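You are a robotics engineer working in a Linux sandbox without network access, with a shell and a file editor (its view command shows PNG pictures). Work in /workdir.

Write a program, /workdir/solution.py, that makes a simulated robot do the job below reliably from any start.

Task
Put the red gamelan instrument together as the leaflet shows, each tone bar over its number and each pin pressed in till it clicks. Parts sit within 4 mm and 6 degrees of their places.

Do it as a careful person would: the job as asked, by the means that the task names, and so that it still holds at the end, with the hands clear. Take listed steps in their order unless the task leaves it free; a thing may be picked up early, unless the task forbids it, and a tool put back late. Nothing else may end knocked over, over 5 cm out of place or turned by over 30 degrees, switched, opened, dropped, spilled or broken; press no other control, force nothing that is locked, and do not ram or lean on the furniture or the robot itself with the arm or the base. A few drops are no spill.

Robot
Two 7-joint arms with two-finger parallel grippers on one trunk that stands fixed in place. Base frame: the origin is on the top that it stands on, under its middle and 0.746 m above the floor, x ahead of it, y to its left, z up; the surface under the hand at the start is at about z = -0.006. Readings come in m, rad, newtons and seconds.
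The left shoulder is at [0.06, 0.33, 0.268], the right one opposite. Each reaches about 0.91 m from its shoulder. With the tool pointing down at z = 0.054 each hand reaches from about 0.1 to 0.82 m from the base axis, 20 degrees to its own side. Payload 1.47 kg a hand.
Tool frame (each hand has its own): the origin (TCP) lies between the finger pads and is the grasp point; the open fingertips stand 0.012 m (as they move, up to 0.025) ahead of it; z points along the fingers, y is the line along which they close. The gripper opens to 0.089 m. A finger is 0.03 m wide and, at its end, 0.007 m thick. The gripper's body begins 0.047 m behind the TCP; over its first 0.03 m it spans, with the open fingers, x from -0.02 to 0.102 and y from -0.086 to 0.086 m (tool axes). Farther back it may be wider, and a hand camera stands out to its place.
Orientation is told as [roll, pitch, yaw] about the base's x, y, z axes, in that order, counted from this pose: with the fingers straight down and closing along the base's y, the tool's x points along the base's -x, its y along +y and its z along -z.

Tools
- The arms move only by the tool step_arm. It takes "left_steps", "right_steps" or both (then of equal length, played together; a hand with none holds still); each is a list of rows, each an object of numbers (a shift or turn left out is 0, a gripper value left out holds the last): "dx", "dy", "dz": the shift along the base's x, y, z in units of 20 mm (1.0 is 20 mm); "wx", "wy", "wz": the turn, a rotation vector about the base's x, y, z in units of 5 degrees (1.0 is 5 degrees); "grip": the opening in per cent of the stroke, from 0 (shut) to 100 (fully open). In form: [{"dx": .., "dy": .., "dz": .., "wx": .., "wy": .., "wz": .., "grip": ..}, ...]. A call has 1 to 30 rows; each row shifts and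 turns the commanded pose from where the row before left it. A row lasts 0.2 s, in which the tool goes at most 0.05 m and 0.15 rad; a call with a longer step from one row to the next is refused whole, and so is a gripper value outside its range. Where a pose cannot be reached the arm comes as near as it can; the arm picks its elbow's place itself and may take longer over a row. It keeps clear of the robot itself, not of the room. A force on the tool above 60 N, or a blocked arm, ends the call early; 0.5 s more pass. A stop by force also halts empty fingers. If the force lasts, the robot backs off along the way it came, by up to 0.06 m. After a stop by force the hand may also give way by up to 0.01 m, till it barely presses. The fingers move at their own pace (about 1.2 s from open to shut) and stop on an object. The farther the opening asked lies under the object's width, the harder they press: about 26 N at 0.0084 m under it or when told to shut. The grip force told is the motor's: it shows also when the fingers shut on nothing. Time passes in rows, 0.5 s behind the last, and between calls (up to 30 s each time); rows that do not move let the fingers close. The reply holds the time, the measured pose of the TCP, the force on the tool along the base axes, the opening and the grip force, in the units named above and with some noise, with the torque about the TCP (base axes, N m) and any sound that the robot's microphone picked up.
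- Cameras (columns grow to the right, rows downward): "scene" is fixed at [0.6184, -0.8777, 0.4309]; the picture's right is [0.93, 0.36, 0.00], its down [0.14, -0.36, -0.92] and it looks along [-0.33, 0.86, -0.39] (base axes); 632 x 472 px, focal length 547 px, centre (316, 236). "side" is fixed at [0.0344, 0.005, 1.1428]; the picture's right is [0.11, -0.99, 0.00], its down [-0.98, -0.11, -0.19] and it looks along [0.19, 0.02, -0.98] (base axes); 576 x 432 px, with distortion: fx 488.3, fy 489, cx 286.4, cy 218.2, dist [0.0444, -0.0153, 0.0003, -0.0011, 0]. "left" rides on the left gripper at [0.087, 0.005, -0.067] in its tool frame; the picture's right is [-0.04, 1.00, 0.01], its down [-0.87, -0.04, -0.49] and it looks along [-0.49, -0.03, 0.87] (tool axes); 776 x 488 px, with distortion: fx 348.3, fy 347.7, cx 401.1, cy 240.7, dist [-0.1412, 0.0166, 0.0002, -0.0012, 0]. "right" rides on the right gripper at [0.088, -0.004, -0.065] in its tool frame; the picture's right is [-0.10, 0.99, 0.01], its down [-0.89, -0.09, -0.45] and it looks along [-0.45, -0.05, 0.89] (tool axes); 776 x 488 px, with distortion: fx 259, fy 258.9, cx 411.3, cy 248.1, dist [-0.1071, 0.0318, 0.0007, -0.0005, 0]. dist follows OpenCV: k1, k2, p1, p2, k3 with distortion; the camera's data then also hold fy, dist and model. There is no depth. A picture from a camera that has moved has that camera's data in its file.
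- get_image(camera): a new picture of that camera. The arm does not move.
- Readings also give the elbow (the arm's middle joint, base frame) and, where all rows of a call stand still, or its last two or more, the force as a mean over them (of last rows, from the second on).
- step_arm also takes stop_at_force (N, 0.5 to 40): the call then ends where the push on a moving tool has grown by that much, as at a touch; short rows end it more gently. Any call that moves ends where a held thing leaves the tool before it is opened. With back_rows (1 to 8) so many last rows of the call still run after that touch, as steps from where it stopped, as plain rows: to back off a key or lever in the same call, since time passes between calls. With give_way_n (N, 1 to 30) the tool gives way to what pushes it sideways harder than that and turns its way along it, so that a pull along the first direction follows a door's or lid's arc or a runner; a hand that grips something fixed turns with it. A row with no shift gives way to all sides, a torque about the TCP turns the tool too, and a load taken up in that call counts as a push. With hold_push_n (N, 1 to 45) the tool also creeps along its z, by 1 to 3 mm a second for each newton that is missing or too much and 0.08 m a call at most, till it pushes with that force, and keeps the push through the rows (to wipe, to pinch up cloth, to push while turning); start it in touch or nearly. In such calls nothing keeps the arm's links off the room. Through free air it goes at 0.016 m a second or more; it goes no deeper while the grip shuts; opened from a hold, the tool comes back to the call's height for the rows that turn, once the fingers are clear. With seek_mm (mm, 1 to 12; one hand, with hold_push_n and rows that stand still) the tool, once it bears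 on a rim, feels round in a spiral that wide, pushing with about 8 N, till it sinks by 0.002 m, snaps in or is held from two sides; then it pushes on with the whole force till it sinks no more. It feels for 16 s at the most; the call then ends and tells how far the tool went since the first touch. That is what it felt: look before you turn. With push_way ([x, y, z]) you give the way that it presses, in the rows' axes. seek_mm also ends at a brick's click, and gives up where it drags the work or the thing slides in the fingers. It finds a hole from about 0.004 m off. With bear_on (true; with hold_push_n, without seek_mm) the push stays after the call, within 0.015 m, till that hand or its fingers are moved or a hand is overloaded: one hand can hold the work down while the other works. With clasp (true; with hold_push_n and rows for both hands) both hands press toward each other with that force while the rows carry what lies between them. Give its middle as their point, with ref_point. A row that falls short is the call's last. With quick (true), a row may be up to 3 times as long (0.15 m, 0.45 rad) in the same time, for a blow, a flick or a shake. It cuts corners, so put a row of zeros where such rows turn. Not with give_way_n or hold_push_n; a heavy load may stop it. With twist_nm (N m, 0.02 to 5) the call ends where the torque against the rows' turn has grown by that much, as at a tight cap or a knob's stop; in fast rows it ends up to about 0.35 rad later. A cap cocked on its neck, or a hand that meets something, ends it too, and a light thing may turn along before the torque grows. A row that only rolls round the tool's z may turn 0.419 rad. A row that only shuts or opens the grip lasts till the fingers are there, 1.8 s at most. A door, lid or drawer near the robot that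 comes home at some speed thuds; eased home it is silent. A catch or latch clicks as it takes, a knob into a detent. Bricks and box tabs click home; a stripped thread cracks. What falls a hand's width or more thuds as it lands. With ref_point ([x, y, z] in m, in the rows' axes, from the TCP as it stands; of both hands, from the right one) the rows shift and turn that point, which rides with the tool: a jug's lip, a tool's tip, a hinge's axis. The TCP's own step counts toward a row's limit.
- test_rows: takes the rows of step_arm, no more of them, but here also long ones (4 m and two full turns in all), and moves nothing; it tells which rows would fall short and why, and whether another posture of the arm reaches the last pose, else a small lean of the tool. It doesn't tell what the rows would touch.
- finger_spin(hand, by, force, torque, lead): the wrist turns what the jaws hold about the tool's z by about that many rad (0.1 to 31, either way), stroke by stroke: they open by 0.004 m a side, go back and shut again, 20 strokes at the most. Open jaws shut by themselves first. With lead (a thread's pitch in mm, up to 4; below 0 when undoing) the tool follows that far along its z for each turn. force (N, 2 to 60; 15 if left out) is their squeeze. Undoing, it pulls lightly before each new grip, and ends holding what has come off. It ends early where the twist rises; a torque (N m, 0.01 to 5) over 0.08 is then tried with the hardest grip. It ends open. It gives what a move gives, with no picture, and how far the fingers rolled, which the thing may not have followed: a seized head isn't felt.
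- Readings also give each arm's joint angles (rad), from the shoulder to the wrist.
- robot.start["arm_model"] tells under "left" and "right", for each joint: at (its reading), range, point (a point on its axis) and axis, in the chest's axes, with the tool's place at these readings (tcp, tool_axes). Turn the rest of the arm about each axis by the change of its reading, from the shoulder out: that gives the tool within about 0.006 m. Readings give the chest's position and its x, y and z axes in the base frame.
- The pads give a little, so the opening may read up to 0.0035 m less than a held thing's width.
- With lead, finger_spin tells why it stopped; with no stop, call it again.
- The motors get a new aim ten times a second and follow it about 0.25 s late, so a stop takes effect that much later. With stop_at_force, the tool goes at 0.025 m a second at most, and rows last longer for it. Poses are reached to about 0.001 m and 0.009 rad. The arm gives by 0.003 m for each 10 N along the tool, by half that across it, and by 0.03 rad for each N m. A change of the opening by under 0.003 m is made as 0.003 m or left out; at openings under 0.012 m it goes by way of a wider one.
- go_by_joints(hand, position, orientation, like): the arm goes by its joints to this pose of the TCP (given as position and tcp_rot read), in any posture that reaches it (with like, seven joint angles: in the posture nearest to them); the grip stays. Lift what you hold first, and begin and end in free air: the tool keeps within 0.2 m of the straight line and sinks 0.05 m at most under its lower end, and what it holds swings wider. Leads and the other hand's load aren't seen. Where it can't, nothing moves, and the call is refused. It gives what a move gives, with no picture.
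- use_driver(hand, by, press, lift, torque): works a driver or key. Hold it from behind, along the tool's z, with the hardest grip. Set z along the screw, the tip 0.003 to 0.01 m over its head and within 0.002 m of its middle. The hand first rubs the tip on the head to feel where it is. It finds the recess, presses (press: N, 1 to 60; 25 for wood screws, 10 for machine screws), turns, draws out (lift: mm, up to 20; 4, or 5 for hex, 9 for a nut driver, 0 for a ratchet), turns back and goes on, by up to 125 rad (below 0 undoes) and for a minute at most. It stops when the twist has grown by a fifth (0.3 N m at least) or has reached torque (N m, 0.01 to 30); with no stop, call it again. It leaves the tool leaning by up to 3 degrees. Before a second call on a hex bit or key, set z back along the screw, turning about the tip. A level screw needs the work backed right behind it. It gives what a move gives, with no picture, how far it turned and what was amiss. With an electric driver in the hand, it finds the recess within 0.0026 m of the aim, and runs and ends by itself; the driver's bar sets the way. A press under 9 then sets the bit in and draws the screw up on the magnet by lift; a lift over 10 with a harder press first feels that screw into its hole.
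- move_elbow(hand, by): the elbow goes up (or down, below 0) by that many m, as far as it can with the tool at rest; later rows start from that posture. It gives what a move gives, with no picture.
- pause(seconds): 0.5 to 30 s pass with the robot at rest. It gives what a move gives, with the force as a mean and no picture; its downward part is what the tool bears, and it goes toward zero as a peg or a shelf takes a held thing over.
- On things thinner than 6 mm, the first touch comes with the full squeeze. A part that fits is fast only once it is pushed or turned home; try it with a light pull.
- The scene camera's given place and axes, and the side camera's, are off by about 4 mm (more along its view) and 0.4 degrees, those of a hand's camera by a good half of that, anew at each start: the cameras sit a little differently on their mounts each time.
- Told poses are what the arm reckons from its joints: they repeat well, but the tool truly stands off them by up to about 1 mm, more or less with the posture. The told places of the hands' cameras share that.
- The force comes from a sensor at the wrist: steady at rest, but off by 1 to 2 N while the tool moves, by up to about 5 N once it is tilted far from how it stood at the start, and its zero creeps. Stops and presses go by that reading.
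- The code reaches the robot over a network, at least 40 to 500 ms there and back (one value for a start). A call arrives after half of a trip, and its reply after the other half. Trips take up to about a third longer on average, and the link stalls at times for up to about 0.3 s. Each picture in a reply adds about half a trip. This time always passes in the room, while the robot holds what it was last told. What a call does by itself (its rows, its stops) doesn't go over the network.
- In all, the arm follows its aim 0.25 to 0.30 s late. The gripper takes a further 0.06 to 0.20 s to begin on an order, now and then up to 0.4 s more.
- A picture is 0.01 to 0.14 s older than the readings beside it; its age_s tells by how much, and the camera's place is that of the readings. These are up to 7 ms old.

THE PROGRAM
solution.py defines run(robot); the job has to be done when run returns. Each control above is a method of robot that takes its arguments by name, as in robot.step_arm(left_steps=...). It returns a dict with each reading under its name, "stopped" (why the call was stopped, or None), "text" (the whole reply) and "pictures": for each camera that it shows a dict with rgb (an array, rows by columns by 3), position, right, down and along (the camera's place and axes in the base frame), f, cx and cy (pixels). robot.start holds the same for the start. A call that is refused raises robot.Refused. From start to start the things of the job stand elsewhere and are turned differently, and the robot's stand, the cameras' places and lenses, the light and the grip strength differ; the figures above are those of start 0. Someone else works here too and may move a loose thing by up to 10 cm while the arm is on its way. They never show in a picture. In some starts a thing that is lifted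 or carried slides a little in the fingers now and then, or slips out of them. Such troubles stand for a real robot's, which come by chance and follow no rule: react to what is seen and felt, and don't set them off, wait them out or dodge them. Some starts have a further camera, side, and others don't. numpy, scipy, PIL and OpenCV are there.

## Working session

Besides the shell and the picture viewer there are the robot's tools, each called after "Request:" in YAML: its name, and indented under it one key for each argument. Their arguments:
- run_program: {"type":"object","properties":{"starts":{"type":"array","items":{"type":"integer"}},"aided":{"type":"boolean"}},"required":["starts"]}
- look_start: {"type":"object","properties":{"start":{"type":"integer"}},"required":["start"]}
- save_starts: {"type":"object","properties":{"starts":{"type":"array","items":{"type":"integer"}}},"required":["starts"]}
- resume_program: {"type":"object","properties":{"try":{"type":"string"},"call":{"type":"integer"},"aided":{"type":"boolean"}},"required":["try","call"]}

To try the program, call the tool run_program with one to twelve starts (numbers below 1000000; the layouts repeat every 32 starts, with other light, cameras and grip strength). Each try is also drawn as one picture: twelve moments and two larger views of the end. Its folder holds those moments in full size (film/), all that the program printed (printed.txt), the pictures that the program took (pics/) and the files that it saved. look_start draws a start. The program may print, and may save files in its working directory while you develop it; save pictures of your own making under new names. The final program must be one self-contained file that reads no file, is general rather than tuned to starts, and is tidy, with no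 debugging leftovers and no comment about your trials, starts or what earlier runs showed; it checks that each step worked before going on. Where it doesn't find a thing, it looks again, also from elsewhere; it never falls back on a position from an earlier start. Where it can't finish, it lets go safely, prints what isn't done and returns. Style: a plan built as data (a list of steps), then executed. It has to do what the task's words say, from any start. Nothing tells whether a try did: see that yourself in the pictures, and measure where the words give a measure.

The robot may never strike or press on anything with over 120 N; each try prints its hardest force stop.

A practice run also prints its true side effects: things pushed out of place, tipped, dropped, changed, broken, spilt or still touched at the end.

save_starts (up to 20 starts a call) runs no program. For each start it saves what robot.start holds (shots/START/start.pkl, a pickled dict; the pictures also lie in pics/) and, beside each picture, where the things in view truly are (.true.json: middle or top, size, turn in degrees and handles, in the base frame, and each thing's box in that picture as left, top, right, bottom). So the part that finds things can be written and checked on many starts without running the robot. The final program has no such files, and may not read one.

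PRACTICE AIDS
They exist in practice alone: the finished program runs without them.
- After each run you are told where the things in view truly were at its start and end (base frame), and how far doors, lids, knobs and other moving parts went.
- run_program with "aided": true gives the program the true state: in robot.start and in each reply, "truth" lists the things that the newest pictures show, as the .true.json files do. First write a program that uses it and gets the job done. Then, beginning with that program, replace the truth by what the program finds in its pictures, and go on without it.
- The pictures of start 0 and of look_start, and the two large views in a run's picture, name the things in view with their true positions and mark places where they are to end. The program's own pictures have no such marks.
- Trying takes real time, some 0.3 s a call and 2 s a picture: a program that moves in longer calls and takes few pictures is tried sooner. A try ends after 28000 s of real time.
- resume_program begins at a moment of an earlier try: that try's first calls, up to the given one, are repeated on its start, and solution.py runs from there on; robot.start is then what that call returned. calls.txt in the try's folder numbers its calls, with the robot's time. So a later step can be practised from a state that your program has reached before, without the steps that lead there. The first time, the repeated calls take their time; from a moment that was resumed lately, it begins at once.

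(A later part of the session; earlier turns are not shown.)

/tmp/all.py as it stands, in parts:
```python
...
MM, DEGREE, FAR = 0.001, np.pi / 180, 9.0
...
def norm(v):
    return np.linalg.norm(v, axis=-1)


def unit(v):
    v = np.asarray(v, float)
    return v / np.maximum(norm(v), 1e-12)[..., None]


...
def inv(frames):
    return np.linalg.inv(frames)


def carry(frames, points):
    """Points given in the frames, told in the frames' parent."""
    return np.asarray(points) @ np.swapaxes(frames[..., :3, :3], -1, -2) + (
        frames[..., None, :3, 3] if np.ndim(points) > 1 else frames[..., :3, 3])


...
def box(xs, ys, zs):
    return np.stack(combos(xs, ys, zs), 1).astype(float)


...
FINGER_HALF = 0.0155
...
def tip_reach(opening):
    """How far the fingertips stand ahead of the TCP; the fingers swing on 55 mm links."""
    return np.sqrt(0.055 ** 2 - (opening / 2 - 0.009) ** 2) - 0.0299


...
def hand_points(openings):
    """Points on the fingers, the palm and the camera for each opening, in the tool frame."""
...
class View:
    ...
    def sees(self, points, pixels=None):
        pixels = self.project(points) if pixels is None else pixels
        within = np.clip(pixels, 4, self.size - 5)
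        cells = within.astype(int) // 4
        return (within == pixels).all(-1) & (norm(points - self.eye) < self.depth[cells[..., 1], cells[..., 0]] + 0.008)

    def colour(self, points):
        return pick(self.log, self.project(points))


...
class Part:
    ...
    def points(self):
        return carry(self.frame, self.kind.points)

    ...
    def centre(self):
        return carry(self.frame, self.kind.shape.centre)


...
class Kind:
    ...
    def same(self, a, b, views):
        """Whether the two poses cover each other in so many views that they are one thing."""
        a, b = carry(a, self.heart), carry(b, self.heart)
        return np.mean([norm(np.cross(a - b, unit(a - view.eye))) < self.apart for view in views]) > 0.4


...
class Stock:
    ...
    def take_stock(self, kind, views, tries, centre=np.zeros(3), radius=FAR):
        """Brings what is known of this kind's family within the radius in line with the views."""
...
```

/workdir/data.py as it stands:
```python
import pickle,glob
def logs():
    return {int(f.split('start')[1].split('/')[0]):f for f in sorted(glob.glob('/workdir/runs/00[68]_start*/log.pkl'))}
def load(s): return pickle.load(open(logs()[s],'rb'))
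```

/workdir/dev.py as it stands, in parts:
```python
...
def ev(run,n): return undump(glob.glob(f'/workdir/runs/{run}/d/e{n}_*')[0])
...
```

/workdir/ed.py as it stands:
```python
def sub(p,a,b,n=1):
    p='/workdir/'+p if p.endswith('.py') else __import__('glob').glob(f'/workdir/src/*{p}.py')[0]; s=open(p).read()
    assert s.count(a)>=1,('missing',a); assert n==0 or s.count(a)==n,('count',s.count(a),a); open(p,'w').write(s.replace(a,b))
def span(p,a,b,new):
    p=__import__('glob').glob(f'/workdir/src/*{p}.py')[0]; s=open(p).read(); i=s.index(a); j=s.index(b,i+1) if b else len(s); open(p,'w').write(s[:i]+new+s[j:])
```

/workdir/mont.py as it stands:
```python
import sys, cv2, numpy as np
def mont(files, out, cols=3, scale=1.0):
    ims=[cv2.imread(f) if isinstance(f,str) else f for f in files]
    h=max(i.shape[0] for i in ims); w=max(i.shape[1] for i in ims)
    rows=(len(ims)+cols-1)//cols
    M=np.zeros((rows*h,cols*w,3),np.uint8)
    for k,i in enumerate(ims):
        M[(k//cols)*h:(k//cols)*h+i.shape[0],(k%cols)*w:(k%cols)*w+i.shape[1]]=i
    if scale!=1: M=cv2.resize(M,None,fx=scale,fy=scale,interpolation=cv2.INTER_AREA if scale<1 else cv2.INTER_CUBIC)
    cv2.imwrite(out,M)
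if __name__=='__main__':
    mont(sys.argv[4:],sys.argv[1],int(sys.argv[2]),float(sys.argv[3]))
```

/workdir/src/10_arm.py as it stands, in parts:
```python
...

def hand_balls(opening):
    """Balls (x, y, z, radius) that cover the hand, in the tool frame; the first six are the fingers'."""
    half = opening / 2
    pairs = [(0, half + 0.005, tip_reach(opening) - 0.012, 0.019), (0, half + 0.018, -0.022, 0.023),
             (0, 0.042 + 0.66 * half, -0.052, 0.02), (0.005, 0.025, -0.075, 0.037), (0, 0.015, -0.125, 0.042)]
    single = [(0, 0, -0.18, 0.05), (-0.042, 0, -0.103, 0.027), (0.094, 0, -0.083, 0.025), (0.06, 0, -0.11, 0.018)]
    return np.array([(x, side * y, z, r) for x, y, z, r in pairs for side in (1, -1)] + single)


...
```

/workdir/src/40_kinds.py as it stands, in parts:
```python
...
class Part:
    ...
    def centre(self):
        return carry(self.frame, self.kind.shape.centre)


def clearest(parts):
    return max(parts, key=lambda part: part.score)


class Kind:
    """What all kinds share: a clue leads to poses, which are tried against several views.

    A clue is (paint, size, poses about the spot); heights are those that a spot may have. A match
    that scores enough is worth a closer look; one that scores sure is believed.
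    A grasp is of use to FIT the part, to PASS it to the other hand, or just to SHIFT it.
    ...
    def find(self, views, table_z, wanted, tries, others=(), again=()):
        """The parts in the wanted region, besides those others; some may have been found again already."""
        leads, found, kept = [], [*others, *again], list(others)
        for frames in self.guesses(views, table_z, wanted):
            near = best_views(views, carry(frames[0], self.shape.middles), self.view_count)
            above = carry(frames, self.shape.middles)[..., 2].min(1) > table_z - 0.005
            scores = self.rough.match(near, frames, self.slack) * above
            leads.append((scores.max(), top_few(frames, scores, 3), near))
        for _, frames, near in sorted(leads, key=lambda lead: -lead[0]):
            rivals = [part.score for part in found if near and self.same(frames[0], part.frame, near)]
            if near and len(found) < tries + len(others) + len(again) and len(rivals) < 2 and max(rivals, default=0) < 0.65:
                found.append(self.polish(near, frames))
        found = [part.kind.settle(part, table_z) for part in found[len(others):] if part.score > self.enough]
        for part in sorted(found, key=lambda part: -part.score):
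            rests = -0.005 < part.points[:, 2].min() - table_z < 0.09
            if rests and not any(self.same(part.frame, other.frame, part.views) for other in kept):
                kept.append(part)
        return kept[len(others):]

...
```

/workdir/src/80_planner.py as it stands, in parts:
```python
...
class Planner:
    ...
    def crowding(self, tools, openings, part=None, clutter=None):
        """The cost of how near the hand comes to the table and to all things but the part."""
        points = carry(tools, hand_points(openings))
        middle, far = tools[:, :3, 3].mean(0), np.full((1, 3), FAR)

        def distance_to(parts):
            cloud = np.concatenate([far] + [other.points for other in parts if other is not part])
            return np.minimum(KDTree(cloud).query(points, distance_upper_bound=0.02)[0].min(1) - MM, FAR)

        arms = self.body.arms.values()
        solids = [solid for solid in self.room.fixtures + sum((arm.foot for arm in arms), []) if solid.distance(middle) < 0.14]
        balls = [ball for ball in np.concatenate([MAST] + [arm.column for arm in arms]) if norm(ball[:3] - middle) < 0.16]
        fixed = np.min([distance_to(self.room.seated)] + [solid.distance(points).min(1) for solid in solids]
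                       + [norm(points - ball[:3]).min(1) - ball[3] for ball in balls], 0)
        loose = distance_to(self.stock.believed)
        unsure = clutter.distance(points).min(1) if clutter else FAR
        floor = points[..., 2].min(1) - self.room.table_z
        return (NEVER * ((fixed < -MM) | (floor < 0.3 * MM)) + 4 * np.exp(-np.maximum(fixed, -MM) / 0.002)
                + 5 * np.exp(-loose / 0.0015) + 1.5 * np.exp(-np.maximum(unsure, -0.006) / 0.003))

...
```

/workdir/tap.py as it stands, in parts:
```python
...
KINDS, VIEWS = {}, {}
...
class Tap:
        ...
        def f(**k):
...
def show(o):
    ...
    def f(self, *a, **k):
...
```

```bash
cd /workdir && cat tap.py && cat dev.py && cat exp/why.py exp/tk.py
```

```text
# ======================= development tap (never in the final file) =======================
import pickle, time, os, sys, io, traceback, types
np.set_printoptions(precision=1, suppress=True, linewidth=200)
G = globals(); D = types.SimpleNamespace(n=0, t=0, log=None, job=None, plan=None, ev=0, truth=None, t0=time.time())
def say(*a):
    if D.log: print(f"[{D.n} {D.t:.0f}s]", *a, file=D.log, flush=True)
    else: print(*a)
class Pk(pickle.Pickler):
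    def persistent_id(self, o):
        if isinstance(o, View): return ('view', o.path, o.frame.tolist(), getattr(o, 'gains', None), o.depth.astype(np.float16).tobytes())
        if isinstance(o, Kind): return ('kind', o.name, float(o.scale))
        if isinstance(o, Tap): return ('robot',)
        if isinstance(o, Step): return ('step', o.task, float(o.kind.scale))
        if isinstance(o, (Way, Goal, Step, Meeting)): return ('tuple', type(o).__name__, tuple(o))
        if isinstance(o, type) and G.get(o.__name__) is o and o.__name__ in OWN: return ('class', o.__name__)
OWN = 'Part Room Body Stock Planner Job Arm Solid Clutter'.split()
KINDS, VIEWS = {}, {}
def plan_of(scale):
    if scale not in KINDS: KINDS[scale] = _build_plan(scale)
    return KINDS[scale]
_build_plan = build_plan
def build_plan(scale): return plan_of(float(scale))
class Un(pickle.Unpickler):
    def persistent_load(self, p):
        if p[0] == 'view':
            if p[1] not in VIEWS:
                cam, pic = pickle.load(open(p[1], 'rb')); pic['rgb'] = cv2.imdecode(pic['rgb'], 1)
                v = View.__new__(View); _view_init(v, cam, pic, [], MAST[:1]); v.path = p[1]; v.raw = pic['rgb']
                v.correct(inv(v.frame) @ np.array(p[2]), np.ones(3) if p[3] is None else p[3])
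                v.depth = np.frombuffer(p[4], np.float16).astype(float).reshape(v.depth.shape); VIEWS[p[1]] = v
            return VIEWS[p[1]]
        if p[0] == 'kind': return next(s.kind for s in plan_of(p[2]) if s.kind.name == p[1])
        if p[0] == 'step': return next(s for s in plan_of(p[2]) if s.task == p[1])
        if p[0] == 'tuple': return G[p[1]](*p[2]) if len(p[2]) == len(G[p[1]]._fields) else p[2]
        return G[p[1]] if p[0] == 'class' else None
def dump(o, f):
    import gzip
    with gzip.open(f, 'wb', 1) as h: Pk(h).dump(o)
def undump(f):
    import gzip
    return Un(gzip.open(f, 'rb')).load()
_view_init, _correct = View.__init__, View.correct
def view_init(self, camera, picture, solids, balls):
    _view_init(self, camera, picture, solids, balls)
    if D.log:
        self.path = f'{D.dir}/v{D.n}.pkl'; pickle.dump((camera, dict(picture, rgb=cv2.imencode('.png', picture['rgb'], [cv2.IMWRITE_PNG_COMPRESSION, 1])[1])), open(f'd/v{D.n}.pkl', 'wb'))
def correct(self, fix, gains): self.gains = np.array(gains).tolist(); _correct(self, fix, gains)
View.__init__, View.correct = view_init, correct
class Halt(BaseException): pass
class Tap:
    def __init__(s, robot): s.robot, s.start, s.Refused = robot, robot.start, robot.Refused
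    def __getattr__(s, name):
        def f(**k):
            D.n += 1
            try: r = getattr(s.robot, name)(**k)
            except s.Refused as e: say('REFUSED', name, k, e); raise
            if r.get('truth'): D.truth = r['truth']
            if name == 'get_image':
                for h, load in (D.job.body.loads.items() if hasattr(D.job, 'stock') and r.get('truth') else []):
                    if load and h == k['camera']:
                        T = D.job.body.tool(h); mid = {'pin': (0, -17, 0), 'scroll': (-12.5, 25, 0)}.get(load.kind.name, (0, 0, 0)); c = carry(T @ load.frame, np.array(mid) * MM * load.kind.scale)
                        t = min(r['truth'], key=lambda t: norm(t['centre'] - c))
                        if norm(t['centre'] - c) < 0.05: say('   . HELD', load.kind.name, (t['centre'] - c) @ T[:3, :3] * 1e3, 'tilt', t.get('tilt'))
                return r
            D.t = r['time']; h = k.get('hand') or ('left' if 'left_steps' in k else 'right')
            extra = {a: b for a, b in r.items() if not a.startswith(('left', 'right', 'chest', 'head')) and a not in ('time', 'text', 'pictures', 'truth') and b}
            rows = k.get(h + '_steps', [])
            d = np.sum([[w.get(a, 0) * 20 for a in ('dx', 'dy', 'dz')] for w in rows], 0) if rows else ''
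            say('   .', h[0], name[:2], d, *[f'{a[:9]}={b}' for a, b in k.items() if np.isscalar(b) and a != 'hand'], 'p', np.array(r[h + '_position']) * 1e3, 'F', np.array(r[h + '_contact_force']),
                f"w {r[h + '_gripper_width'] * 1e3:.1f}", *['TOUCH' if 'as much as was asked' in str(b) else f'{a}: {b}' for a, b in extra.items() if not a.startswith(('stopped ', 'stops so'))])
            if extra: print(D.n, r['text'], file=open('texts.txt', 'a'))
            if D.t > OPT.get('until', 1e9): raise Halt
            return r
        return f
def tw(f): return np.r_[f[:3, 3] * 1e3, np.degrees(Rotation.from_matrix(f[:3, :3]).as_rotvec())]
def show(o):
    if isinstance(o, Part): return f'<{o.kind.name} {o.centre * 1e3} {o.score:.2f}>'
    if isinstance(o, Way): return f'Way({o.cost:.1f} {o.hand} ' + (f"use {o.grasp['use']} c {o.grasp['cost']:.1f} w {o.grasp['width'] * 1e3:.0f} o {o.opening * 1e3:.0f})" if o.hand else ')')
    if isinstance(o, Goal): return f'Goal({o.cost:.1f} lean {np.degrees(lean(o.tool)):.0f})'
    if isinstance(o, Step): return o.task
    if isinstance(o, Kind): return o.name
    if isinstance(o, (list, tuple)): return ' '.join(filter(None, map(show, o)))
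    if isinstance(o, (str, bool, np.bool_)): return str(o)
    if isinstance(o, float): return f'{o:.4g}'
    return ''
def watch(cls, name, save=False, before=None, after=None):
    if not hasattr(cls, name): return
    inner = getattr(cls, name)
    def f(self, *a, **k):
        tag = ''
        if save and D.log: D.ev += 1; tag = f'e{D.ev}'; dump(dict(job=D.job, args=a, n=D.n, truth=D.truth), f'd/{tag}_{name}.gz')
        pre = before(self, *a) if before else None; t = time.process_time(); A = show(a)
        if name in ('carry_out', 'pick_up', 'hand_over', 'insert', 'press', 'set_down'): say('>>', name, tag, A)
        try: r = inner(self, *a, **k)
        except Setback as e: say('!!', name, tag, e); raise
        if name not in ('carry_out', 'pick_up', 'hand_over', 'insert', 'press', 'set_down'):
            say(name, tag, A, '->', after(self, pre, r, *a) if after else show(r), f'({time.process_time() - t:.1f}s)')
        return r
    setattr(cls, name, f)
def install():
    for n in ('carry_out', 'pick_up', 'hand_over', 'insert', 'set_down'): watch(Job, n, True)
    watch(Job, 'press'); watch(Stock, 'take_stock', True); watch(Planner, 'choose', True); watch(Stock, 'sits', True); watch(Kind, 'seen_near', False, None, lambda s, p, r, v, f: None if r is None else tw(inv(f) @ r))
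    watch(Job, 'measure_load', True, lambda s, h, *a: s.body.loads[h].frame, lambda s, p, r, h, *a: f'{tw(pose(at=-0.018 * EZ) @ s.body.loads[h].frame @ inv(p) @ pose(at=0.018 * EZ))}')
    watch(Room, 'trough_drift', False, None, lambda s, p, r, *a: tw(inv(s.trough) @ r @ s.trough))
    watch(Room, 'follow_trough', False, lambda s, *a: s.trough, lambda s, p, r, *a: tw(inv(p) @ s.trough))
_run, _job_init = run, Job.__init__
def job_init(self, robot): D.job = self; _job_init(self, robot)
Job.__init__ = job_init
def run(robot):
    os.makedirs('d', exist_ok=True); D.log = open('log.txt', 'w'); D.dir = '/workdir/runs/' + os.path.basename(os.getcwd()) + '/d'; install(); tap = Tap(robot)
    say(os.getcwd())
    try:
        if OPT.get('resume'):
            c = undump(OPT['resume'].replace('@', os.path.basename(os.getcwd()).split('start')[-1])); job = D.job = c['job']; job.body.robot = tap; job.__dict__.setdefault('begun', set()); D.n = c['n']
            job.body.call('pause', seconds=0.5)
            if OPT.get('code'): exec(OPT["code"], dict(G, job=job, c=c, plan=build_plan(job.room.scale), robot=tap))
            else: job.execute(build_plan(job.room.scale))
        else:
            if OPT.get('only'):
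                ex = Job.execute; Job.execute = lambda s, plan: ex(s, [plan[int(k)] for k in OPT['only'].split(',')])
            _run(tap)
    except Halt: print('halted')
    except Exception: traceback.print_exc(file=D.log); D.log.flush(); print(traceback.format_exc()[-600:]); dump(dict(job=D.job, n=D.n), 'd/crash.gz')
    import resource
    print(f'real {time.time() - D.t0:.0f} cpu {time.process_time():.0f} sim {D.t:.0f} calls {D.n} MB {resource.getrusage(0).ru_maxrss // 1000}')
import glob,pickle,sys,time
from data import *
from mont import mont
_src=''.join(open(f).read() for f in sorted(glob.glob('/workdir/src/*.py')))+'\nOPT = {}\n'+open('/workdir/tap.py').read()
open('/tmp/all.py','w').write(_src); exec(compile(_src,'/tmp/all.py','exec'))
def ev(run,n): return undump(glob.glob(f'/workdir/runs/{run}/d/e{n}_*')[0])
def evs(run,name): return sorted(glob.glob(f'/workdir/runs/{run}/d/e*_{name}.gz'),key=lambda f:(f.split('/')[3],int(f.split('/e')[-1].split('_')[0])))
np.set_printoptions(precision=3,suppress=True,linewidth=170)
def tool_of(st,h): return pose(Rotation.from_euler('xyz',st[h+'_tcp_rot']).as_matrix()@TOOL_DOWN,st[h+'_position'])
def views_of(s):
    L=load(s); st0=pickle.load(open(f'/workdir/shots/{s}/start.pkl','rb')); arms={h:Arm(h,st0) for h in HANDS}; out=[]
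    for p in L:
        st=p['state']; h=p['cam']; o=OTHER[h]
        balls=np.concatenate([MAST]+[a.column for a in arms.values()]+[arms[k].link_balls(np.array([st[k+'_joint angles']]))[0] for k in HANDS]+[place_balls(tool_of(st,o),hand_balls(0.089))])
        v=View(h,p,[Solid(carry(tool_of(st,h),b)) for b in hand_boxes(st[h+'_gripper_width'],0.003)],balls); v.tag=p['tag']; v.raw=p['rgb']; v.state=st; out.append(v)
    import tru
    return out,tru.truth(s)
def draw(v,segs,scale=2,col=(255,255,255),im=None):
    if im is None: im=cv2.resize(np.ascontiguousarray(v.rgb[...,::-1].astype(np.uint8)),None,fx=scale,fy=scale,interpolation=cv2.INTER_CUBIC)
    P=((v.project(segs)+0.5)*scale-0.5)*16
    for (a,b),ok in zip(P.astype(int),v.sees(segs.mean(1))):
        if ok and a.min()>0 and b.min()>0: cv2.line(im,tuple(a),tuple(((a+b)//2)),col,1,cv2.LINE_AA,4)
    return im
def crop(v,im,p,r,scale=2,out=None):
    c=v.project(np.asarray(p))*scale; r=int(r/norm(p-v.eye)*v.focal[0]*scale)
    c=cv2.getRectSubPix(im,(2*r,2*r),tuple(np.clip(c,0,np.array(im.shape[1::-1])-1).astype(float)))
    return c if out is None else cv2.resize(c,(out,out),interpolation=cv2.INTER_CUBIC if out>2*r else cv2.INTER_AREA)
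def quick_cal(V,t):
    sc=t['size'][0]/0.49; yaw=np.radians(t['yaw'])
    F=pose(turn(EZ,yaw),[*t['centre'][:2],t['foot_top_z'][0]+0.0555*sc])@pose(at=[0,0.025*sc,0])
    def model(p,v):
        k=5+6*HANDS.index(v.camera)
        return carry(v.frame@inv(nudge(p[k:k+6]))@inv(v.frame)@F@pose(turn(EZ,p[3])*(sc+p[4]),p[:3]),TROUGH.segments)
    m=[2*MM,2*MM,3*MM,.005,.005,.005]
    p,q=fit_edges(V,model,TROUGH.paint.tint,[.01,.01,.01,.03,.002]+m+m,[8,6,4,3,2,2])
    for v in V: k=5+6*HANDS.index(v.camera); v.frame=v.frame@nudge(p[k:k+6])
    return F@pose(turn(EZ,p[3]),p[:3]),sc+p[4]
def plane(v,F,sc,xr,yr,res,step=None):
    xs=np.arange(xr[0],xr[1],res); ys=np.arange(yr[1],yr[0],-res)
    X=carry(F,np.stack([*np.meshgrid(xs,ys),np.zeros((len(ys),len(xs)))],-1)*MM*sc); uv=v.project(X).astype(np.float32)
    im=cv2.remap(np.ascontiguousarray(v.raw[...,::-1]),uv[...,0],uv[...,1],cv2.INTER_CUBIC)
    if step:
        for x in np.arange(np.ceil(xr[0]/step)*step,xr[1],step):
            c=int(round((x-xr[0])/res)); im[::5,min(c,im.shape[1]-1)]=255; cv2.putText(im,f'{x:.0f}',(c,10),0,0.35,(0,255,255),1)
        for y in np.arange(np.ceil(yr[0]/step)*step,yr[1],step):
            r=int(round((yr[1]-y)/res)); im[min(r,im.shape[0]-1),::5]=255; cv2.putText(im,f'{y:.0f}',(0,r),0,0.35,(0,255,255),1)
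    return im
import os
def prepared(s):
    f=f'/tmp/prep{s}.pkl'
    if os.path.exists(f):
        D,tr,F,sc=pickle.load(open(f,'rb')); V=[]
        for d in D:
            v=View.__new__(View); v.__dict__.update(d); v.rgb=cv2.GaussianBlur(v.raw.astype(np.float32),(0,0),0.6); v.log=np.log(v.rgb+12); V.append(v)
        return V,tr,F,sc
    import tru
    V,tr=views_of(s); room=Room(); O=[v for v in V if v.tag=='over']; room.find_trough(O); room.find_furniture(O,[Arm(h,tru.start(s)) for h in HANDS])
    for v in V: v.block(room.screens)
    room.calibrate(V); F,sc=room.trough,room.scale
    pickle.dump(([{k:x for k,x in v.__dict__.items() if k not in('rgb','log')} for v in V],tr,F,sc),open(f,'wb')); return V,tr,F,sc
def pic(run,n):
    return cv2.imdecode(pickle.load(open(f'/workdir/runs/{run}/d/v{n}.pkl','rb'))[1]['rgb'],1)[...,::-1].copy()
def over(v,parts,scale=1,im=None,col=(255,0,255)):
    for p in parts: im=draw(v,p.kind.shape.edges(p.frame,v.eye),scale,col,im)
    return im
def raw_view(run,n,job):
    cam,p=pickle.load(open(f'/workdir/runs/{run}/d/v{n}.pkl','rb')); p['rgb']=cv2.imdecode(p['rgb'],1); v=View(cam,p,[],MAST[:1]); v.raw=p['rgb']
    if cam in job.room.camera_fixes: v.correct(*job.room.camera_fixes[cam])
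    return v
# why.py run:e(choose) ... : re-plan with current code; map of clutter with planned fingers
from dev import *
ims=[]
def breakdown(job,part,way,cl):
    T=(part.frame@way.grasp['tool'])[None]; P=carry(T,hand_points(np.array([way.opening])))[0]; room=job.room
    d=lambda parts:min([KDTree(o.points).query(P)[0].min()-MM for o in parts if o is not part]+[1])
    return f"seated {d(room.seated)*1e3:.1f} fix {min(s.distance(P).min() for s in room.fixtures)*1e3:.1f} foot {min(s.distance(P).min() for a in job.body.arms.values() for s in a.foot)*1e3:.1f} loose {d(job.stock.loose)*1e3:.1f} clut {cl.distance(P).min()*1e3:.1f} floor {(P[:,2].min()-room.table_z)*1e3:.1f} lean {np.degrees(lean(T))[0]:.0f}"
for a in sys.argv[1:]:
    r,e=a.split(':') if ':' in a else (r,a); c=ev(r,e); job=c['job']; part,seat,cl=c['args'][:3]; room=job.room
    if not os.environ.get('MISS'): job.planner.misses=[]; job.planner.rests=[]
    cl=Clutter(room,part,part.views,job.stock.overviews); t=time.time(); way=job.planner.choose(part,seat,cl); print(a,show(part),'->',show(way),f'{time.time()-t:.1f}s')
    for use in (FIT,PASS,SHIFT):
        for w in job.planner.pickups(part,use,cl)[:1]: print('    ',show(w),breakdown(job,part,w,cl))
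    H=(cl.field<0).sum(2)*2.5; im=cv2.applyColorMap(np.clip(H*4,0,255).astype(np.uint8),cv2.COLORMAP_VIRIDIS); im=cv2.resize(im,None,fx=8,fy=8,interpolation=0)
    px=lambda P:(((P-cl.origin)[:,1::-1]/cl.CELL+.5)*8).astype(int)
    for p in px(part.points): cv2.circle(im,tuple(p),1,(255,0,255),-1)
    for o in job.stock.loose:
        if o is not part:
            for p in px(o.points): cv2.circle(im,tuple(p),1,(255,255,255) if o.score>o.kind.sure else (120,120,120),-1)
    for s in room.fixtures[1:5]+sum((x.foot for x in job.body.arms.values()),[]): cv2.polylines(im,[cv2.convexHull(px(s.corners))],True,(0,0,255),2)
    if way.hand:
        P=carry(part.frame@way.grasp['tool'],hand_points(np.array([way.opening]))[0]); P=P[P[:,2]<P[:,2].min()+0.015]
        for p in px(P): cv2.circle(im,tuple(p),2,(0,160,255),-1)
    for v in part.views[:2]:
        x=over(v,[part],4)
        if way.hand:
            for p in (v.project(P)+.5)*4: cv2.circle(x,tuple(p.astype(int)),1,(0,255,255),-1)
        x=crop(v,x,part.centre,0.075,4,330); cv2.putText(x,a,(4,14),0,0.5,(0,255,255)); ims.append(x)
    ims.append(cv2.resize(im[::-1,::-1][144:-144,144:-144],(330,330),interpolation=cv2.INTER_AREA))
mont(ims,'v/a.png',3)
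# tk.py run:e(take_stock) ... : re-run, draw what is found round the truth/lead
from dev import *
np.set_printoptions(precision=2); ims=[]
def shares(sh,views,f,width=0.002):
    tot,cnt=0,0.15
    for v in views:
        seg=sh.edges(f,v.eye); ends=v.project(seg); mid=ends.mean(1); al=ends[:,1]-ends[:,0]; zoom=v.focal[0]/norm(f[:3,3]-v.eye); o=unit(al)[:,::-1]*[-1,1]*zoom
        ins=pick(v.log,mid-o*np.minimum(width,sh.depth)[:,None]); con=((ins-pick(v.log,mid+o*width))*sh.paint.tint).sum(-1)
        seen=v.sees(seg[:,0],mid)*norm(al)/(zoom*sh.lengths); tot=tot+(np.array([np.tanh(con),sh.paint.suits(ins)])*seen)@sh.members; cnt=cnt+seen@sh.members
    return (tot/cnt).ravel()
for a in sys.argv[1:]:
    r,e=a.split(':') if ':' in a else (r,a); c=ev(r,e); st=c['job'].stock; kind,views=c['args'][:2]; f=st.take_stock(*c['args'])
    T=[x for x in c['truth'] or [] if kind.name in x['name']]; cen=c['args'][3] if len(c['args'])>3 else f[-1].centre
    x=min(T,key=lambda x:norm(x['centre']-cen),default=None)
    if x and norm(x['centre']-cen)<0.08: cen=np.array(x['centre']); print(a,'true',cen*1e3,x.get('tilt'),x['yaw'])
    for p in f: print('   ',show(p),p.frame[2,:3],shares(kind.shape,p.views,p.frame))
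    for v in (views if len(views)<4 else best_views(views,cen[None],3)): ims.append(crop(v,over(v,f,4,draw(v,np.zeros((1,2,3)),4)),cen,max(0.04,1.25*kind.shape.radius),4,300))
mont(ims,'v/a.png',3)
```

```bash
cd /workdir && ./py exp/tk.py 020_start5:80 91 126 139; df -h /workdir | tail -1; du -sh runs
```

```text
020_start5:80 true [446. 276.   6.] 90 59.0
    <pin [438.71 224.66   4.96] 0.92> [-0.  0.  1.] [0.9  0.95 0.91 0.92 0.95 0.94 0.93 0.95 0.95 0.96 0.95 0.95]
    <pin [445.16 275.18   4.96] 0.85> [-0. -0.  1.] [0.82 0.74 0.88 0.71 0.91 0.94 0.95 0.95 0.96 0.93 0.95 0.95]
    <pin [444.47 231.42  53.02] 0.63> [-0. -0.  1.] [0.61 0.74 0.73 0.6  0.74 0.67 0.9  0.9  0.59 0.81 0.71 0.73]
    <pin [442.5  250.25  52.64] 0.54> [-0.  0.  1.] [0.28 0.46 0.5  0.68 0.56 0.4  0.79 0.77 0.58 0.7  0.64 0.71]
91 true [439. 225.   6.] 90 164.0
    <pin [436.37 175.55   4.96] 0.90> [-0.  0.  1.] [0.82 0.95 0.8  0.9  0.94 0.94 0.91 0.95 0.96 0.96 0.95 0.95]
    <pin [439.2  225.29   4.96] 0.87> [-0. -0.  1.] [0.8  0.94 0.93 0.74 0.95 0.95 0.96 0.94 0.91 0.94 0.95 0.95]
    <pin [445.2  274.9    4.96] 0.80> [0. 0. 1.] [0.55 0.76 0.86 0.76 0.88 0.85 0.93 0.95 0.96 0.95 0.91 0.9 ]
    <pin [440.77 190.11  18.37] 0.67> [-0.    0.25  0.97] [0.71 0.54 0.75 0.51 0.84 0.8  0.9  0.89 0.92 0.93 0.76 0.78]
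    <pin [444.45 221.85  53.14] 0.55> [-0.  0.  1.] [0.62 0.45 0.72 0.56 0.64 0.52 0.87 0.93 0.72 0.85 0.62 0.68]
126 true [439. 225.   6.] 90 164.0
    <pin [439.25 225.61   4.96] 0.91> [-0. -0.  1.] [0.89 0.92 0.92 0.87 0.95 0.95 0.92 0.96 0.96 0.96 0.95 0.95]
    <pin [436.24 175.44   4.96] 0.90> [0. 0. 1.] [0.83 0.95 0.76 0.92 0.94 0.94 0.93 0.95 0.96 0.94 0.95 0.95]
    <pin [445.23 274.87   4.96] 0.86> [-0.  0.  1.] [0.8  0.7  0.9  0.83 0.92 0.94 0.96 0.92 0.96 0.95 0.94 0.91]
    <pin [439.73 191.53  21.5 ] 0.63> [-0.    0.57  0.82] [0.18 0.83 0.47 0.76 0.8  0.75 0.86 0.94 0.81 0.91 0.78 0.74]
    <pin [441.23 221.61  58.66] 0.48> [-0.    0.53  0.85] [0.55 0.28 0.79 0.72 0.35 0.41 0.81 0.75 0.74 0.8  0.58 0.6 ]
139 true [439. 225.   6.] 90 164.0
    <pin [439.48 225.72   4.96] 0.90> [-0. -0.  1.] [0.83 0.9  0.95 0.83 0.95 0.95 0.96 0.95 0.96 0.96 0.95 0.95]
    <pin [436.45 175.42   4.96] 0.90> [-0.  0.  1.] [0.86 0.95 0.76 0.92 0.94 0.94 0.96 0.95 0.96 0.96 0.95 0.95]
    <pin [445.53 277.42   4.96] 0.87> [0. 0. 1.] [0.65 0.83 0.89 0.84 0.9  0.93 0.94 0.96 0.96 0.96 0.93 0.91]
    <pin [439.25 187.49  29.7 ] 0.71> [0. 0. 1.] [0.4  0.87 0.59 0.76 0.86 0.74 0.93 0.94 0.9  0.94 0.86 0.8 ]
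    <pin [444.08 223.04  58.4 ] 0.60> [-0.    0.63  0.77] [0.67 0.66 0.85 0.68 0.41 0.44 0.87 0.92 0.74 0.86 0.56 0.59]
/dev/vda        252G   15G   68G  18% /
12G	runs
```

View /workdir/v/a.png

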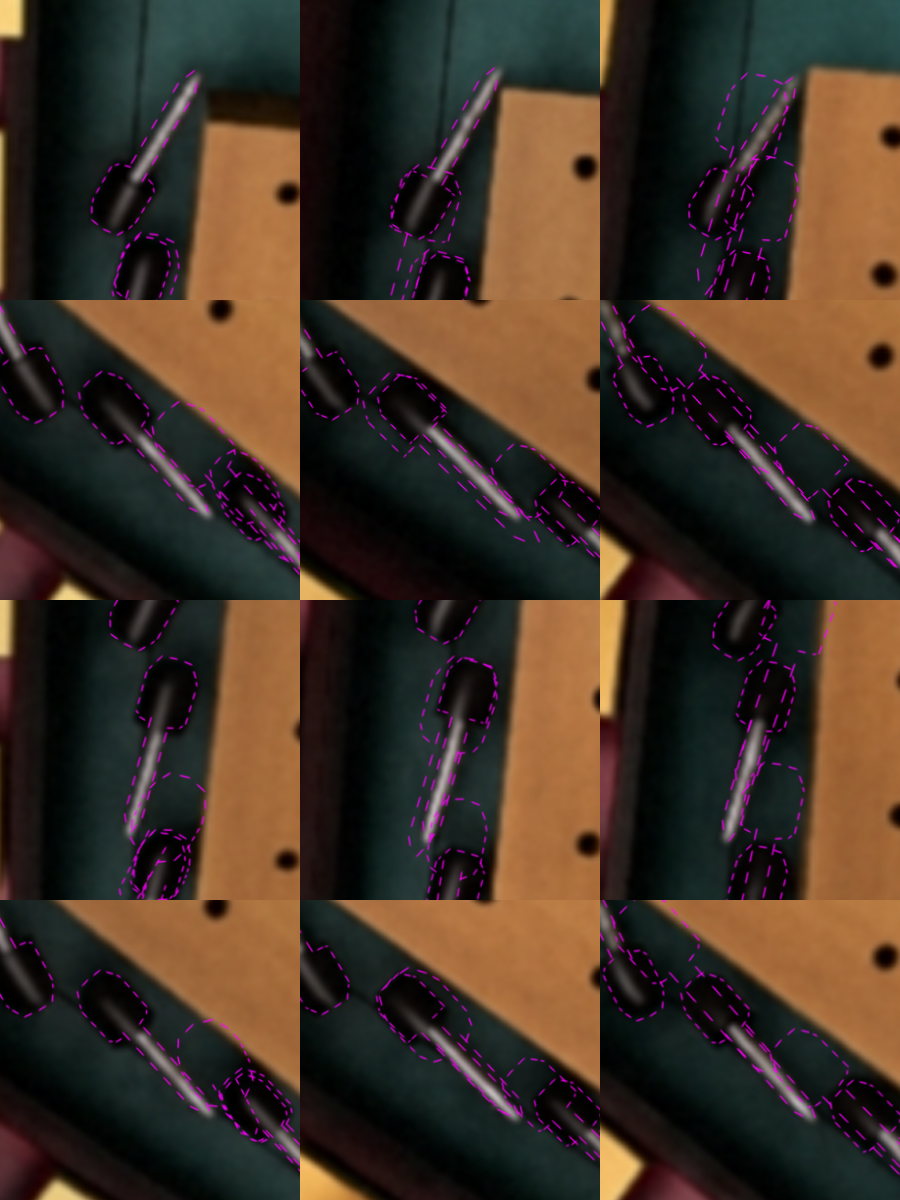

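```bash
cd /workdir && cat exp/pinset.py; ls runs | tr '\n' ' '; cat exp/pinhard.py
```

```text
# re-run close pin looks; pinset.py part(0/1) out
from dev import *
runs=[['018_start0','015_start15','018_start14'],['018_start12','018_start24','015_start30','015_start0']][int(sys.argv[1])]
import re; out=[]; t0=time.time()
for r in runs:
    es=[int(m.group(1)) for l in open(f'runs/{r}/log.txt') if (m:=re.search(r'take_stock e(\d+) pin 0.07',l))]
    es=[e for e in es if e<{'018_start0':265,'018_start12':190}.get(r,999)]
    for e in es:
        if r=='018_start0' and 128<e and e not in(172,225,231,256,262) and e%3: continue
        c=ev(r,e); st=c['job'].stock; f=st.take_stock(*c['args'])
        out.append((r,e,[(p.centre,p.score,p.frame[:3,1]) for p in f]))
        for k in list(VIEWS):
            if int(k.split('/v')[-1][:-4])>45 or r not in k: del VIEWS[k]
pickle.dump(out,open(f'/tmp/pins_{sys.argv[2]}{sys.argv[1]}.pkl','wb')); print(len(out),time.time()-t0)
003_start0 004_start19 005_start10 006_start15 006_start19 006_start26 006_start9 007_start7 008_start0 008_start10 008_start12 008_start14 008_start17 008_start18 008_start2 008_start22 008_start28 008_start29 008_start31 008_start7 009_start0 009_start12 009_start2 009_start28 010_start2 011_start12 011_start2 011_start9 012_start9 013_start0 013_start12 013_start2 013_start9 015_start0 015_start12 015_start15 015_start30 016_start15 016_start22 016_start26 016_start30 017_start15 018_start0 018_start12 018_start14 018_start24 019_start12 020_start1 020_start3 020_start4 020_start5 021_start1 021_start3 021_start4 021_start5 from dev import *
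np.set_printoptions(precision=2); ims=[]
def pieces(sh,v,f,width=0.002):
    seg=sh.edges(f,v.eye); ends=v.project(seg); mid=ends.mean(1); al=ends[:,1]-ends[:,0]; zoom=v.focal[0]/norm(f[:3,3]-v.eye); o=unit(al)[:,::-1]*[-1,1]*zoom
    ins=pick(v.log,mid-o*np.minimum(width,sh.depth)[:,None]); con=((ins-pick(v.log,mid+o*width))*sh.paint.tint).sum(-1)
    return np.tanh(con)@sh.members,sh.paint.suits(ins)@sh.members,v.sees(seg[:,0])@sh.members,((ins@Paint.MEASURES).T@sh.members)[:,[0,2,4]].T.ravel()
for r,e,c0,ax in (('018_start24',147,(451,124,21),(0,0,1)),('018_start12',188,(460,-152,23),(0,0,1)),('018_start0',231,(394,93,69),(0.1,.85,-.5)),('018_start12',96,(262,128,75),(.3,0,1)),('018_start0',172,(111,73,17),(.6,.07,-.8))):
    c=ev(r,e); kind,views=c['args'][:2]; ax=unit(ax); f=pose(axes(ax,EX+.1*EY)[:,[1,2,0]],np.array(c0)*MM+ax*0.017*kind.scale)
    p=kind.polish(views,np.array([f]*6)); print(r,show(p),p.frame[:3,1])
    for v in views: print('    ',*pieces(kind.shape,v,p.frame)); ims.append(crop(v,over(v,[p],6),p.centre,0.033,6,260))
mont(ims,'v/a.png',6)
```

```bash
cd /workdir && cat > exp/borrow.py <<'E'
from dev import *
import re
def borrowed(part, others):
    cloud = np.concatenate([other.points for other in others] + [np.full((1,3),FAR)])
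    return np.array([np.mean(KDTree(unit(cloud - view.eye)).query(unit(part.points - view.eye))[0] * norm(part.centre - view.eye) < 0.002) for view in part.views])
np.set_printoptions(precision=2)
for r in sys.argv[1:]:
    es=[int(m.group(1)) for l in open(f'runs/{r}/log.txt') if (m:=re.search(r'take_stock e(\d+) pin 0.07',l))]
    for e in es[:14]:
        try: c=ev(r,e); st=c['job'].stock; f=st.take_stock(*c['args'])
        except Exception as x: print(r,e,x); continue
        for i,p in enumerate(f):
            b=borrowed(p,f[:i]+[s for s in st.room.seated if s.kind is p.kind])
            if b.mean()>0.08 or (p.score>0.5 and p.centre[2]-st.room.table_z>0.012): print(r,e,show(p),f'h {(p.centre[2]-st.room.table_z)*1e3:.0f}',p.frame[2,1].round(2),b)
        for k in list(VIEWS):
            if int(k.split('/v')[-1][:-4])>45 or r not in k: del VIEWS[k]
E
(./py exp/borrow.py 020_start5 018_start0 020_start1 > /tmp/b0.txt & sleep 1; ./py exp/borrow.py 018_start12 020_start3 020_start4 018_start24 > /tmp/b1.txt; wait); cat /tmp/b0.txt /tmp/b1.txt
```

```text
020_start5 80 <pin [444.47 231.42  53.02] 0.63> h 55 -0.0 [0.67 0.12 0.8 ]
020_start5 80 <pin [442.5  250.25  52.64] 0.54> h 55 0.0 [0.71 0.68 0.84]
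020_start5 86 <pin [444.06 227.73  57.96] 0.56> h 60 0.28 [0.69]
020_start5 91 <pin [440.77 190.11  18.37] 0.67> h 21 0.25 [0.75 0.59 0.8 ]
020_start5 91 <pin [444.45 221.85  53.14] 0.55> h 56 0.0 [0.8  0.73 0.67]
020_start5 98 <pin [442.95 221.68  55.18] 0.60> h 58 0.0 [0.89 0.64 0.62]
020_start5 105 <pin [443.17 220.3   49.28] 0.63> h 52 0.0 [0.9  0.74 0.58]
020_start5 105 <pin [440.19 182.33  59.22] 0.49> h 62 -0.0 [0.74 0.63 0.12]
020_start5 112 <pin [444.29 225.35  44.69] 0.52> h 47 -0.53 [0.84 0.72 0.59]
020_start5 118 <pin [441.26 194.17  19.64] 0.61> h 22 0.35 [0.7  0.57 0.73]
020_start5 118 <pin [443.91 223.28  46.96] 0.58> h 49 0.0 [0.85 0.72 0.66]
020_start5 126 <pin [439.73 191.53  21.5 ] 0.63> h 24 0.57 [0.76 0.55 1.  ]
020_start5 126 <pin [441.23 221.61  58.66] 0.48> h 61 0.53 [0.85 0.64 0.68]
020_start5 133 <pin [442.9  223.76  56.41] 0.55> h 59 0.0 [0.77 0.67 0.63]
020_start5 139 <pin [439.25 187.49  29.7 ] 0.71> h 32 0.0 [0.78 0.69 0.93]
020_start5 139 <pin [444.08 223.04  58.4 ] 0.60> h 61 0.63 [0.91 0.64 0.72]
018_start0 86 <pin [491.45 -62.56   2.47] 0.48> h 8 -0.0 [0.47 0.47 0.46]
018_start0 86 <pin [478.7  -42.98  33.45] 0.36> h 39 0.0 [0.15 0.37 0.  ]
018_start0 104 <pin [420.4   45.57  15.  ] 0.74> h 20 -0.64 [0.24 0.23 0.32]
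018_start0 104 <pin [418.82  50.38  30.3 ] 0.54> h 36 0.38 [1.   0.69 0.54]
018_start0 124 <pin [419.86  46.57  13.42] 0.78> h 19 -0.63 [0. 0. 0.]
018_start0 124 <pin [416.91  49.62   2.47] 0.77> h 8 -0.0 [0.24 0.16 0.29]
018_start0 124 <pin [418.1   51.84  29.06] 0.53> h 35 0.48 [1.   0.68 0.7 ]
018_start0 124 <pin [414.53  51.01   2.47] 0.53> h 8 -0.0 [0.8  0.85 0.79]
018_start0 124 <pin [414.31  22.79   2.47] 0.40> h 8 0.0 [0.34 0.36 0.48]
020_start1 73 <pin [490.38 506.4   18.67] 0.44> h 25 1.0 [0.6  1.   0.72]
020_start1 90 <pin [450.73 119.4   18.52] 0.53> h 25 0.92 [0.83 0.99 0.62]
018_start12 55 <pin [382.74  52.65   6.27] 0.36> h 7 -0.0 [0.22 0.23 0.23]
018_start12 65 <pin [462.13 211.46  17.65] 0.42> h 18 -0.0 [0.15 0.05 0.07]
018_start12 88 <pin [460.76 232.1    6.27] 0.45> h 7 0.0 [0.24 0.27 0.26]
018_start12 117 <pin [379.43 164.3    6.27] 0.39> h 7 -0.0 [0.16 0.17 0.17]
018_start12 124 <pin [376.51 104.55  23.35] 0.35> h 24 1.0 [0.42 0.32 0.29]
020_start3 71 <pin [512.44 122.28   0.57] 0.35> h 8 -0.0 [0.16 0.16 0.16]
020_start3 90 <pin [513.01 209.31   0.57] 0.51> h 8 0.0 [0.23 0.22 0.21]
020_start3 90 <pin [508.02 182.98  10.98] 0.36> h 18 -0.64 [0.58 0.61 0.57]
020_start3 100 <pin [392.1  263.56  35.01] 0.35> h 42 -0.0 [0.74 0.59 0.85]
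```

```bash
cd /workdir && cat > /tmp/e.py <<'E'
from ed import *
sub('kinds','''            if rests and not any(self.same(part.frame, other.frame, part.views) for other in kept):''',
'''            if rests and part.overlap(kept) < 0.42 and not any(self.same(part.frame, other.frame, part.views) for other in kept):''')
sub('kinds','''        return carry(self.frame, self.kind.shape.centre)

''','''        return carry(self.frame, self.kind.shape.centre)

    def overlap(self, others):
        """How much of the part lies over the others in its views; a phantom is pieced together from them."""
        return np.mean([KDTree(unit(cloud(others) - view.eye)).query(unit(self.points - view.eye))[0]
                        < 0.002 / norm(self.centre - view.eye) for view in self.views])


def cloud(parts):
    return np.concatenate([np.full((1, 3), FAR)] + [part.points for part in parts])

''')
sub('arm','''def hand_balls(opening):''','''def finger_distance(points, openings):
    """How far points in the tool frame keep from the fingers' ends, for each opening; below 0 inside."""
    out, back = np.abs(points[..., 1]) - openings[:, None] / 2, tip_reach(openings)[:, None] - points[..., 2]
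    thickness = np.interp(back, (0.007, 0.013), (0.006, 0.012))
    beyond = np.stack([np.abs(points[..., 0]) - FINGER_HALF, np.maximum(-out, out - thickness), np.maximum(-back, back - 0.04)], -1)
    return (norm(np.maximum(beyond, 0)) + np.minimum(beyond.max(-1), 0)).min(-1, initial=FAR)


def hand_balls(opening):''')
sub('planner','''            cloud = np.concatenate([far] + [other.points for other in parts if other is not part])
            return np.minimum(KDTree(cloud).query(points, distance_upper_bound=0.02)[0].min(1) - MM, FAR)
''','''            others = cloud(other for other in parts if other is not part)
            return np.minimum(KDTree(others).query(points, distance_upper_bound=0.02)[0].min(1) - MM,
                              finger_distance(carry(inv(tools), others[norm(others - middle) < 0.08]), openings))
''')
sub('planner','''        points = carry(tools, hand_points(openings))
        middle, far = tools[:, :3, 3].mean(0), np.full((1, 3), FAR)
''','''        points, middle = carry(tools, hand_points(openings)), tools[:, :3, 3].mean(0)
''')
E
PYTHONPATH=. python3 /tmp/e.py; cat > /tmp/e.py <<'E'
s=open('exp/why.py').read()
s=s.replace("    if not os.environ.get('MISS')","    job.stock.loose=[o for o in job.stock.loose if o is part or not o.views or o.overlap([q for q in job.stock.loose if q.score>o.score])<0.42]\n    if not os.environ.get('MISS')")
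s=s.replace("KDTree(o.points).query(P)[0].min()-MM for","min(KDTree(o.points).query(P)[0].min()-MM,finger_distance(carry(inv(T),o.points),np.array([way.opening]))[0]) for").replace("d(job.stock.loose)","d(job.stock.believed)")
open('exp/why.py','w').write(s)
E
python3 /tmp/e.py; ./py exp/why.py 020_start5:92 93 94
```

```text
020_start5:92 <pin [436.367 175.552   4.963] 0.90> -> Way(15.4 left use 1 c 0.9 w 5 o 17) 3.2s
     Way(14.1 left use 1 c 0.9 w 5 o 17) seated 1.6 fix 5.4 foot 242.9 loose 18.6 clut -12.4 floor 1.6 lean 10
     Way(13.2 left use 2 c 1.8 w 49 o 61) seated 19.1 fix 15.8 foot 250.8 loose 5.2 clut -21.4 floor 3.6 lean 0
93 <pin [439.195 225.286   4.963] 0.87> -> Way(19.6 left use 2 c 2.0 w 14 o 26) 3.5s
     Way(37.4 left use 1 c 0.9 w 5 o 12) seated 1.5 fix 5.0 foot 246.7 loose -2.3 clut -10.0 floor 2.0 lean 10
     Way(14.1 left use 2 c 2.0 w 14 o 26) seated 5.1 fix 7.6 foot 257.5 loose 6.0 clut -17.2 floor 0.9 lean 20
94 <pin [445.195 274.903   4.963] 0.80> -> Way(15.1 left use 1 c 0.9 w 5 o 17) 3.1s
     Way(13.8 left use 1 c 0.9 w 5 o 17) seated 2.0 fix 6.8 foot 261.6 loose 17.6 clut -12.1 floor 1.6 lean 10
     Way(14.8 left use 2 c 2.3 w 10 o 22) seated 4.6 fix 10.4 foot 287.8 loose 13.6 clut -12.8 floor 1.2 lean 35
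```

View /workdir/v/a.png

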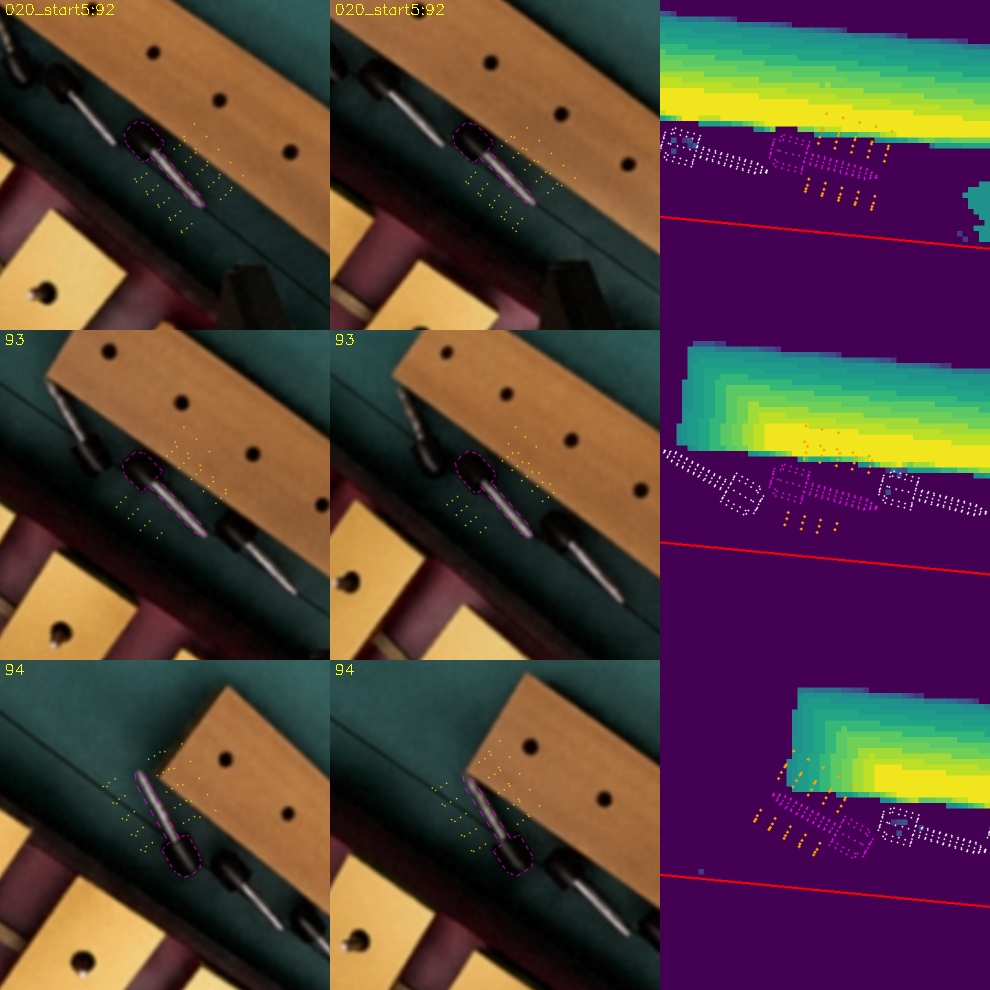

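```bash
cd /workdir; cat > /tmp/t.py <<'E'
from dev import *
c=ev('020_start5',91); job=c['job']; room=job.room; print(room.table_z,room.scale,[t['name'] for t in c['truth']])
V=list(job.stock.overviews)+list(c['args'][1])
p=np.array([0.47,0.25,0.02]); V=[v for v in V if v.sees(p)]
for z in np.arange(0.014,0.036,0.002):
    P=box(np.arange(0.455,0.485,0.0005),np.arange(0.2,0.29,0.0005),[room.table_z+z])
    C=np.array([v.colour(P)[:,0] for v in V]); print(round(z*1e3),np.corrcoef(C).mean().round(3),end='; ')
print([v.eye for v in V])
ims=[cv2.resize(v.raw[...,::-1],None,fx=.8,fy=.8) for v in job.stock.overviews if v.sees(np.array([[0.47,0.3,0.02],[0.45,0.05,0.02]])).all()]
mont(ims[:4],'v/a.png',2)
E
./py /tmp/t.py
```

```text
-0.002404623289747519 0.982370945681353 ['saron trough', 'tone bar', 'tone bar', 'tone bar', 'tone bar', 'tone bar', 'tone bar', 'tone bar', 'end scroll', 'end scroll', 'wooden mallet', 'bar pin', 'bar pin', 'bar pin', 'bar pin', 'bar pin']
14 0.601; 16 0.616; 18 0.637; 20 0.672; 22 0.733; 24 0.824; 26 0.877; 28 0.784; 30 0.634; 32 0.569; 34 0.558; [array([0.244, 0.081, 0.273]), array([ 0.382, -0.009,  0.273]), array([0.156, 0.039, 0.381]), array([0.461, 0.038, 0.374]), array([ 0.383, -0.004,  0.264]), array([0.249, 0.027, 0.264]), array([0.454, 0.317, 0.375]), array([0.457, 0.331, 0.267]), array([0.48 , 0.218, 0.268]), array([0.439, 0.12 , 0.267])]
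```

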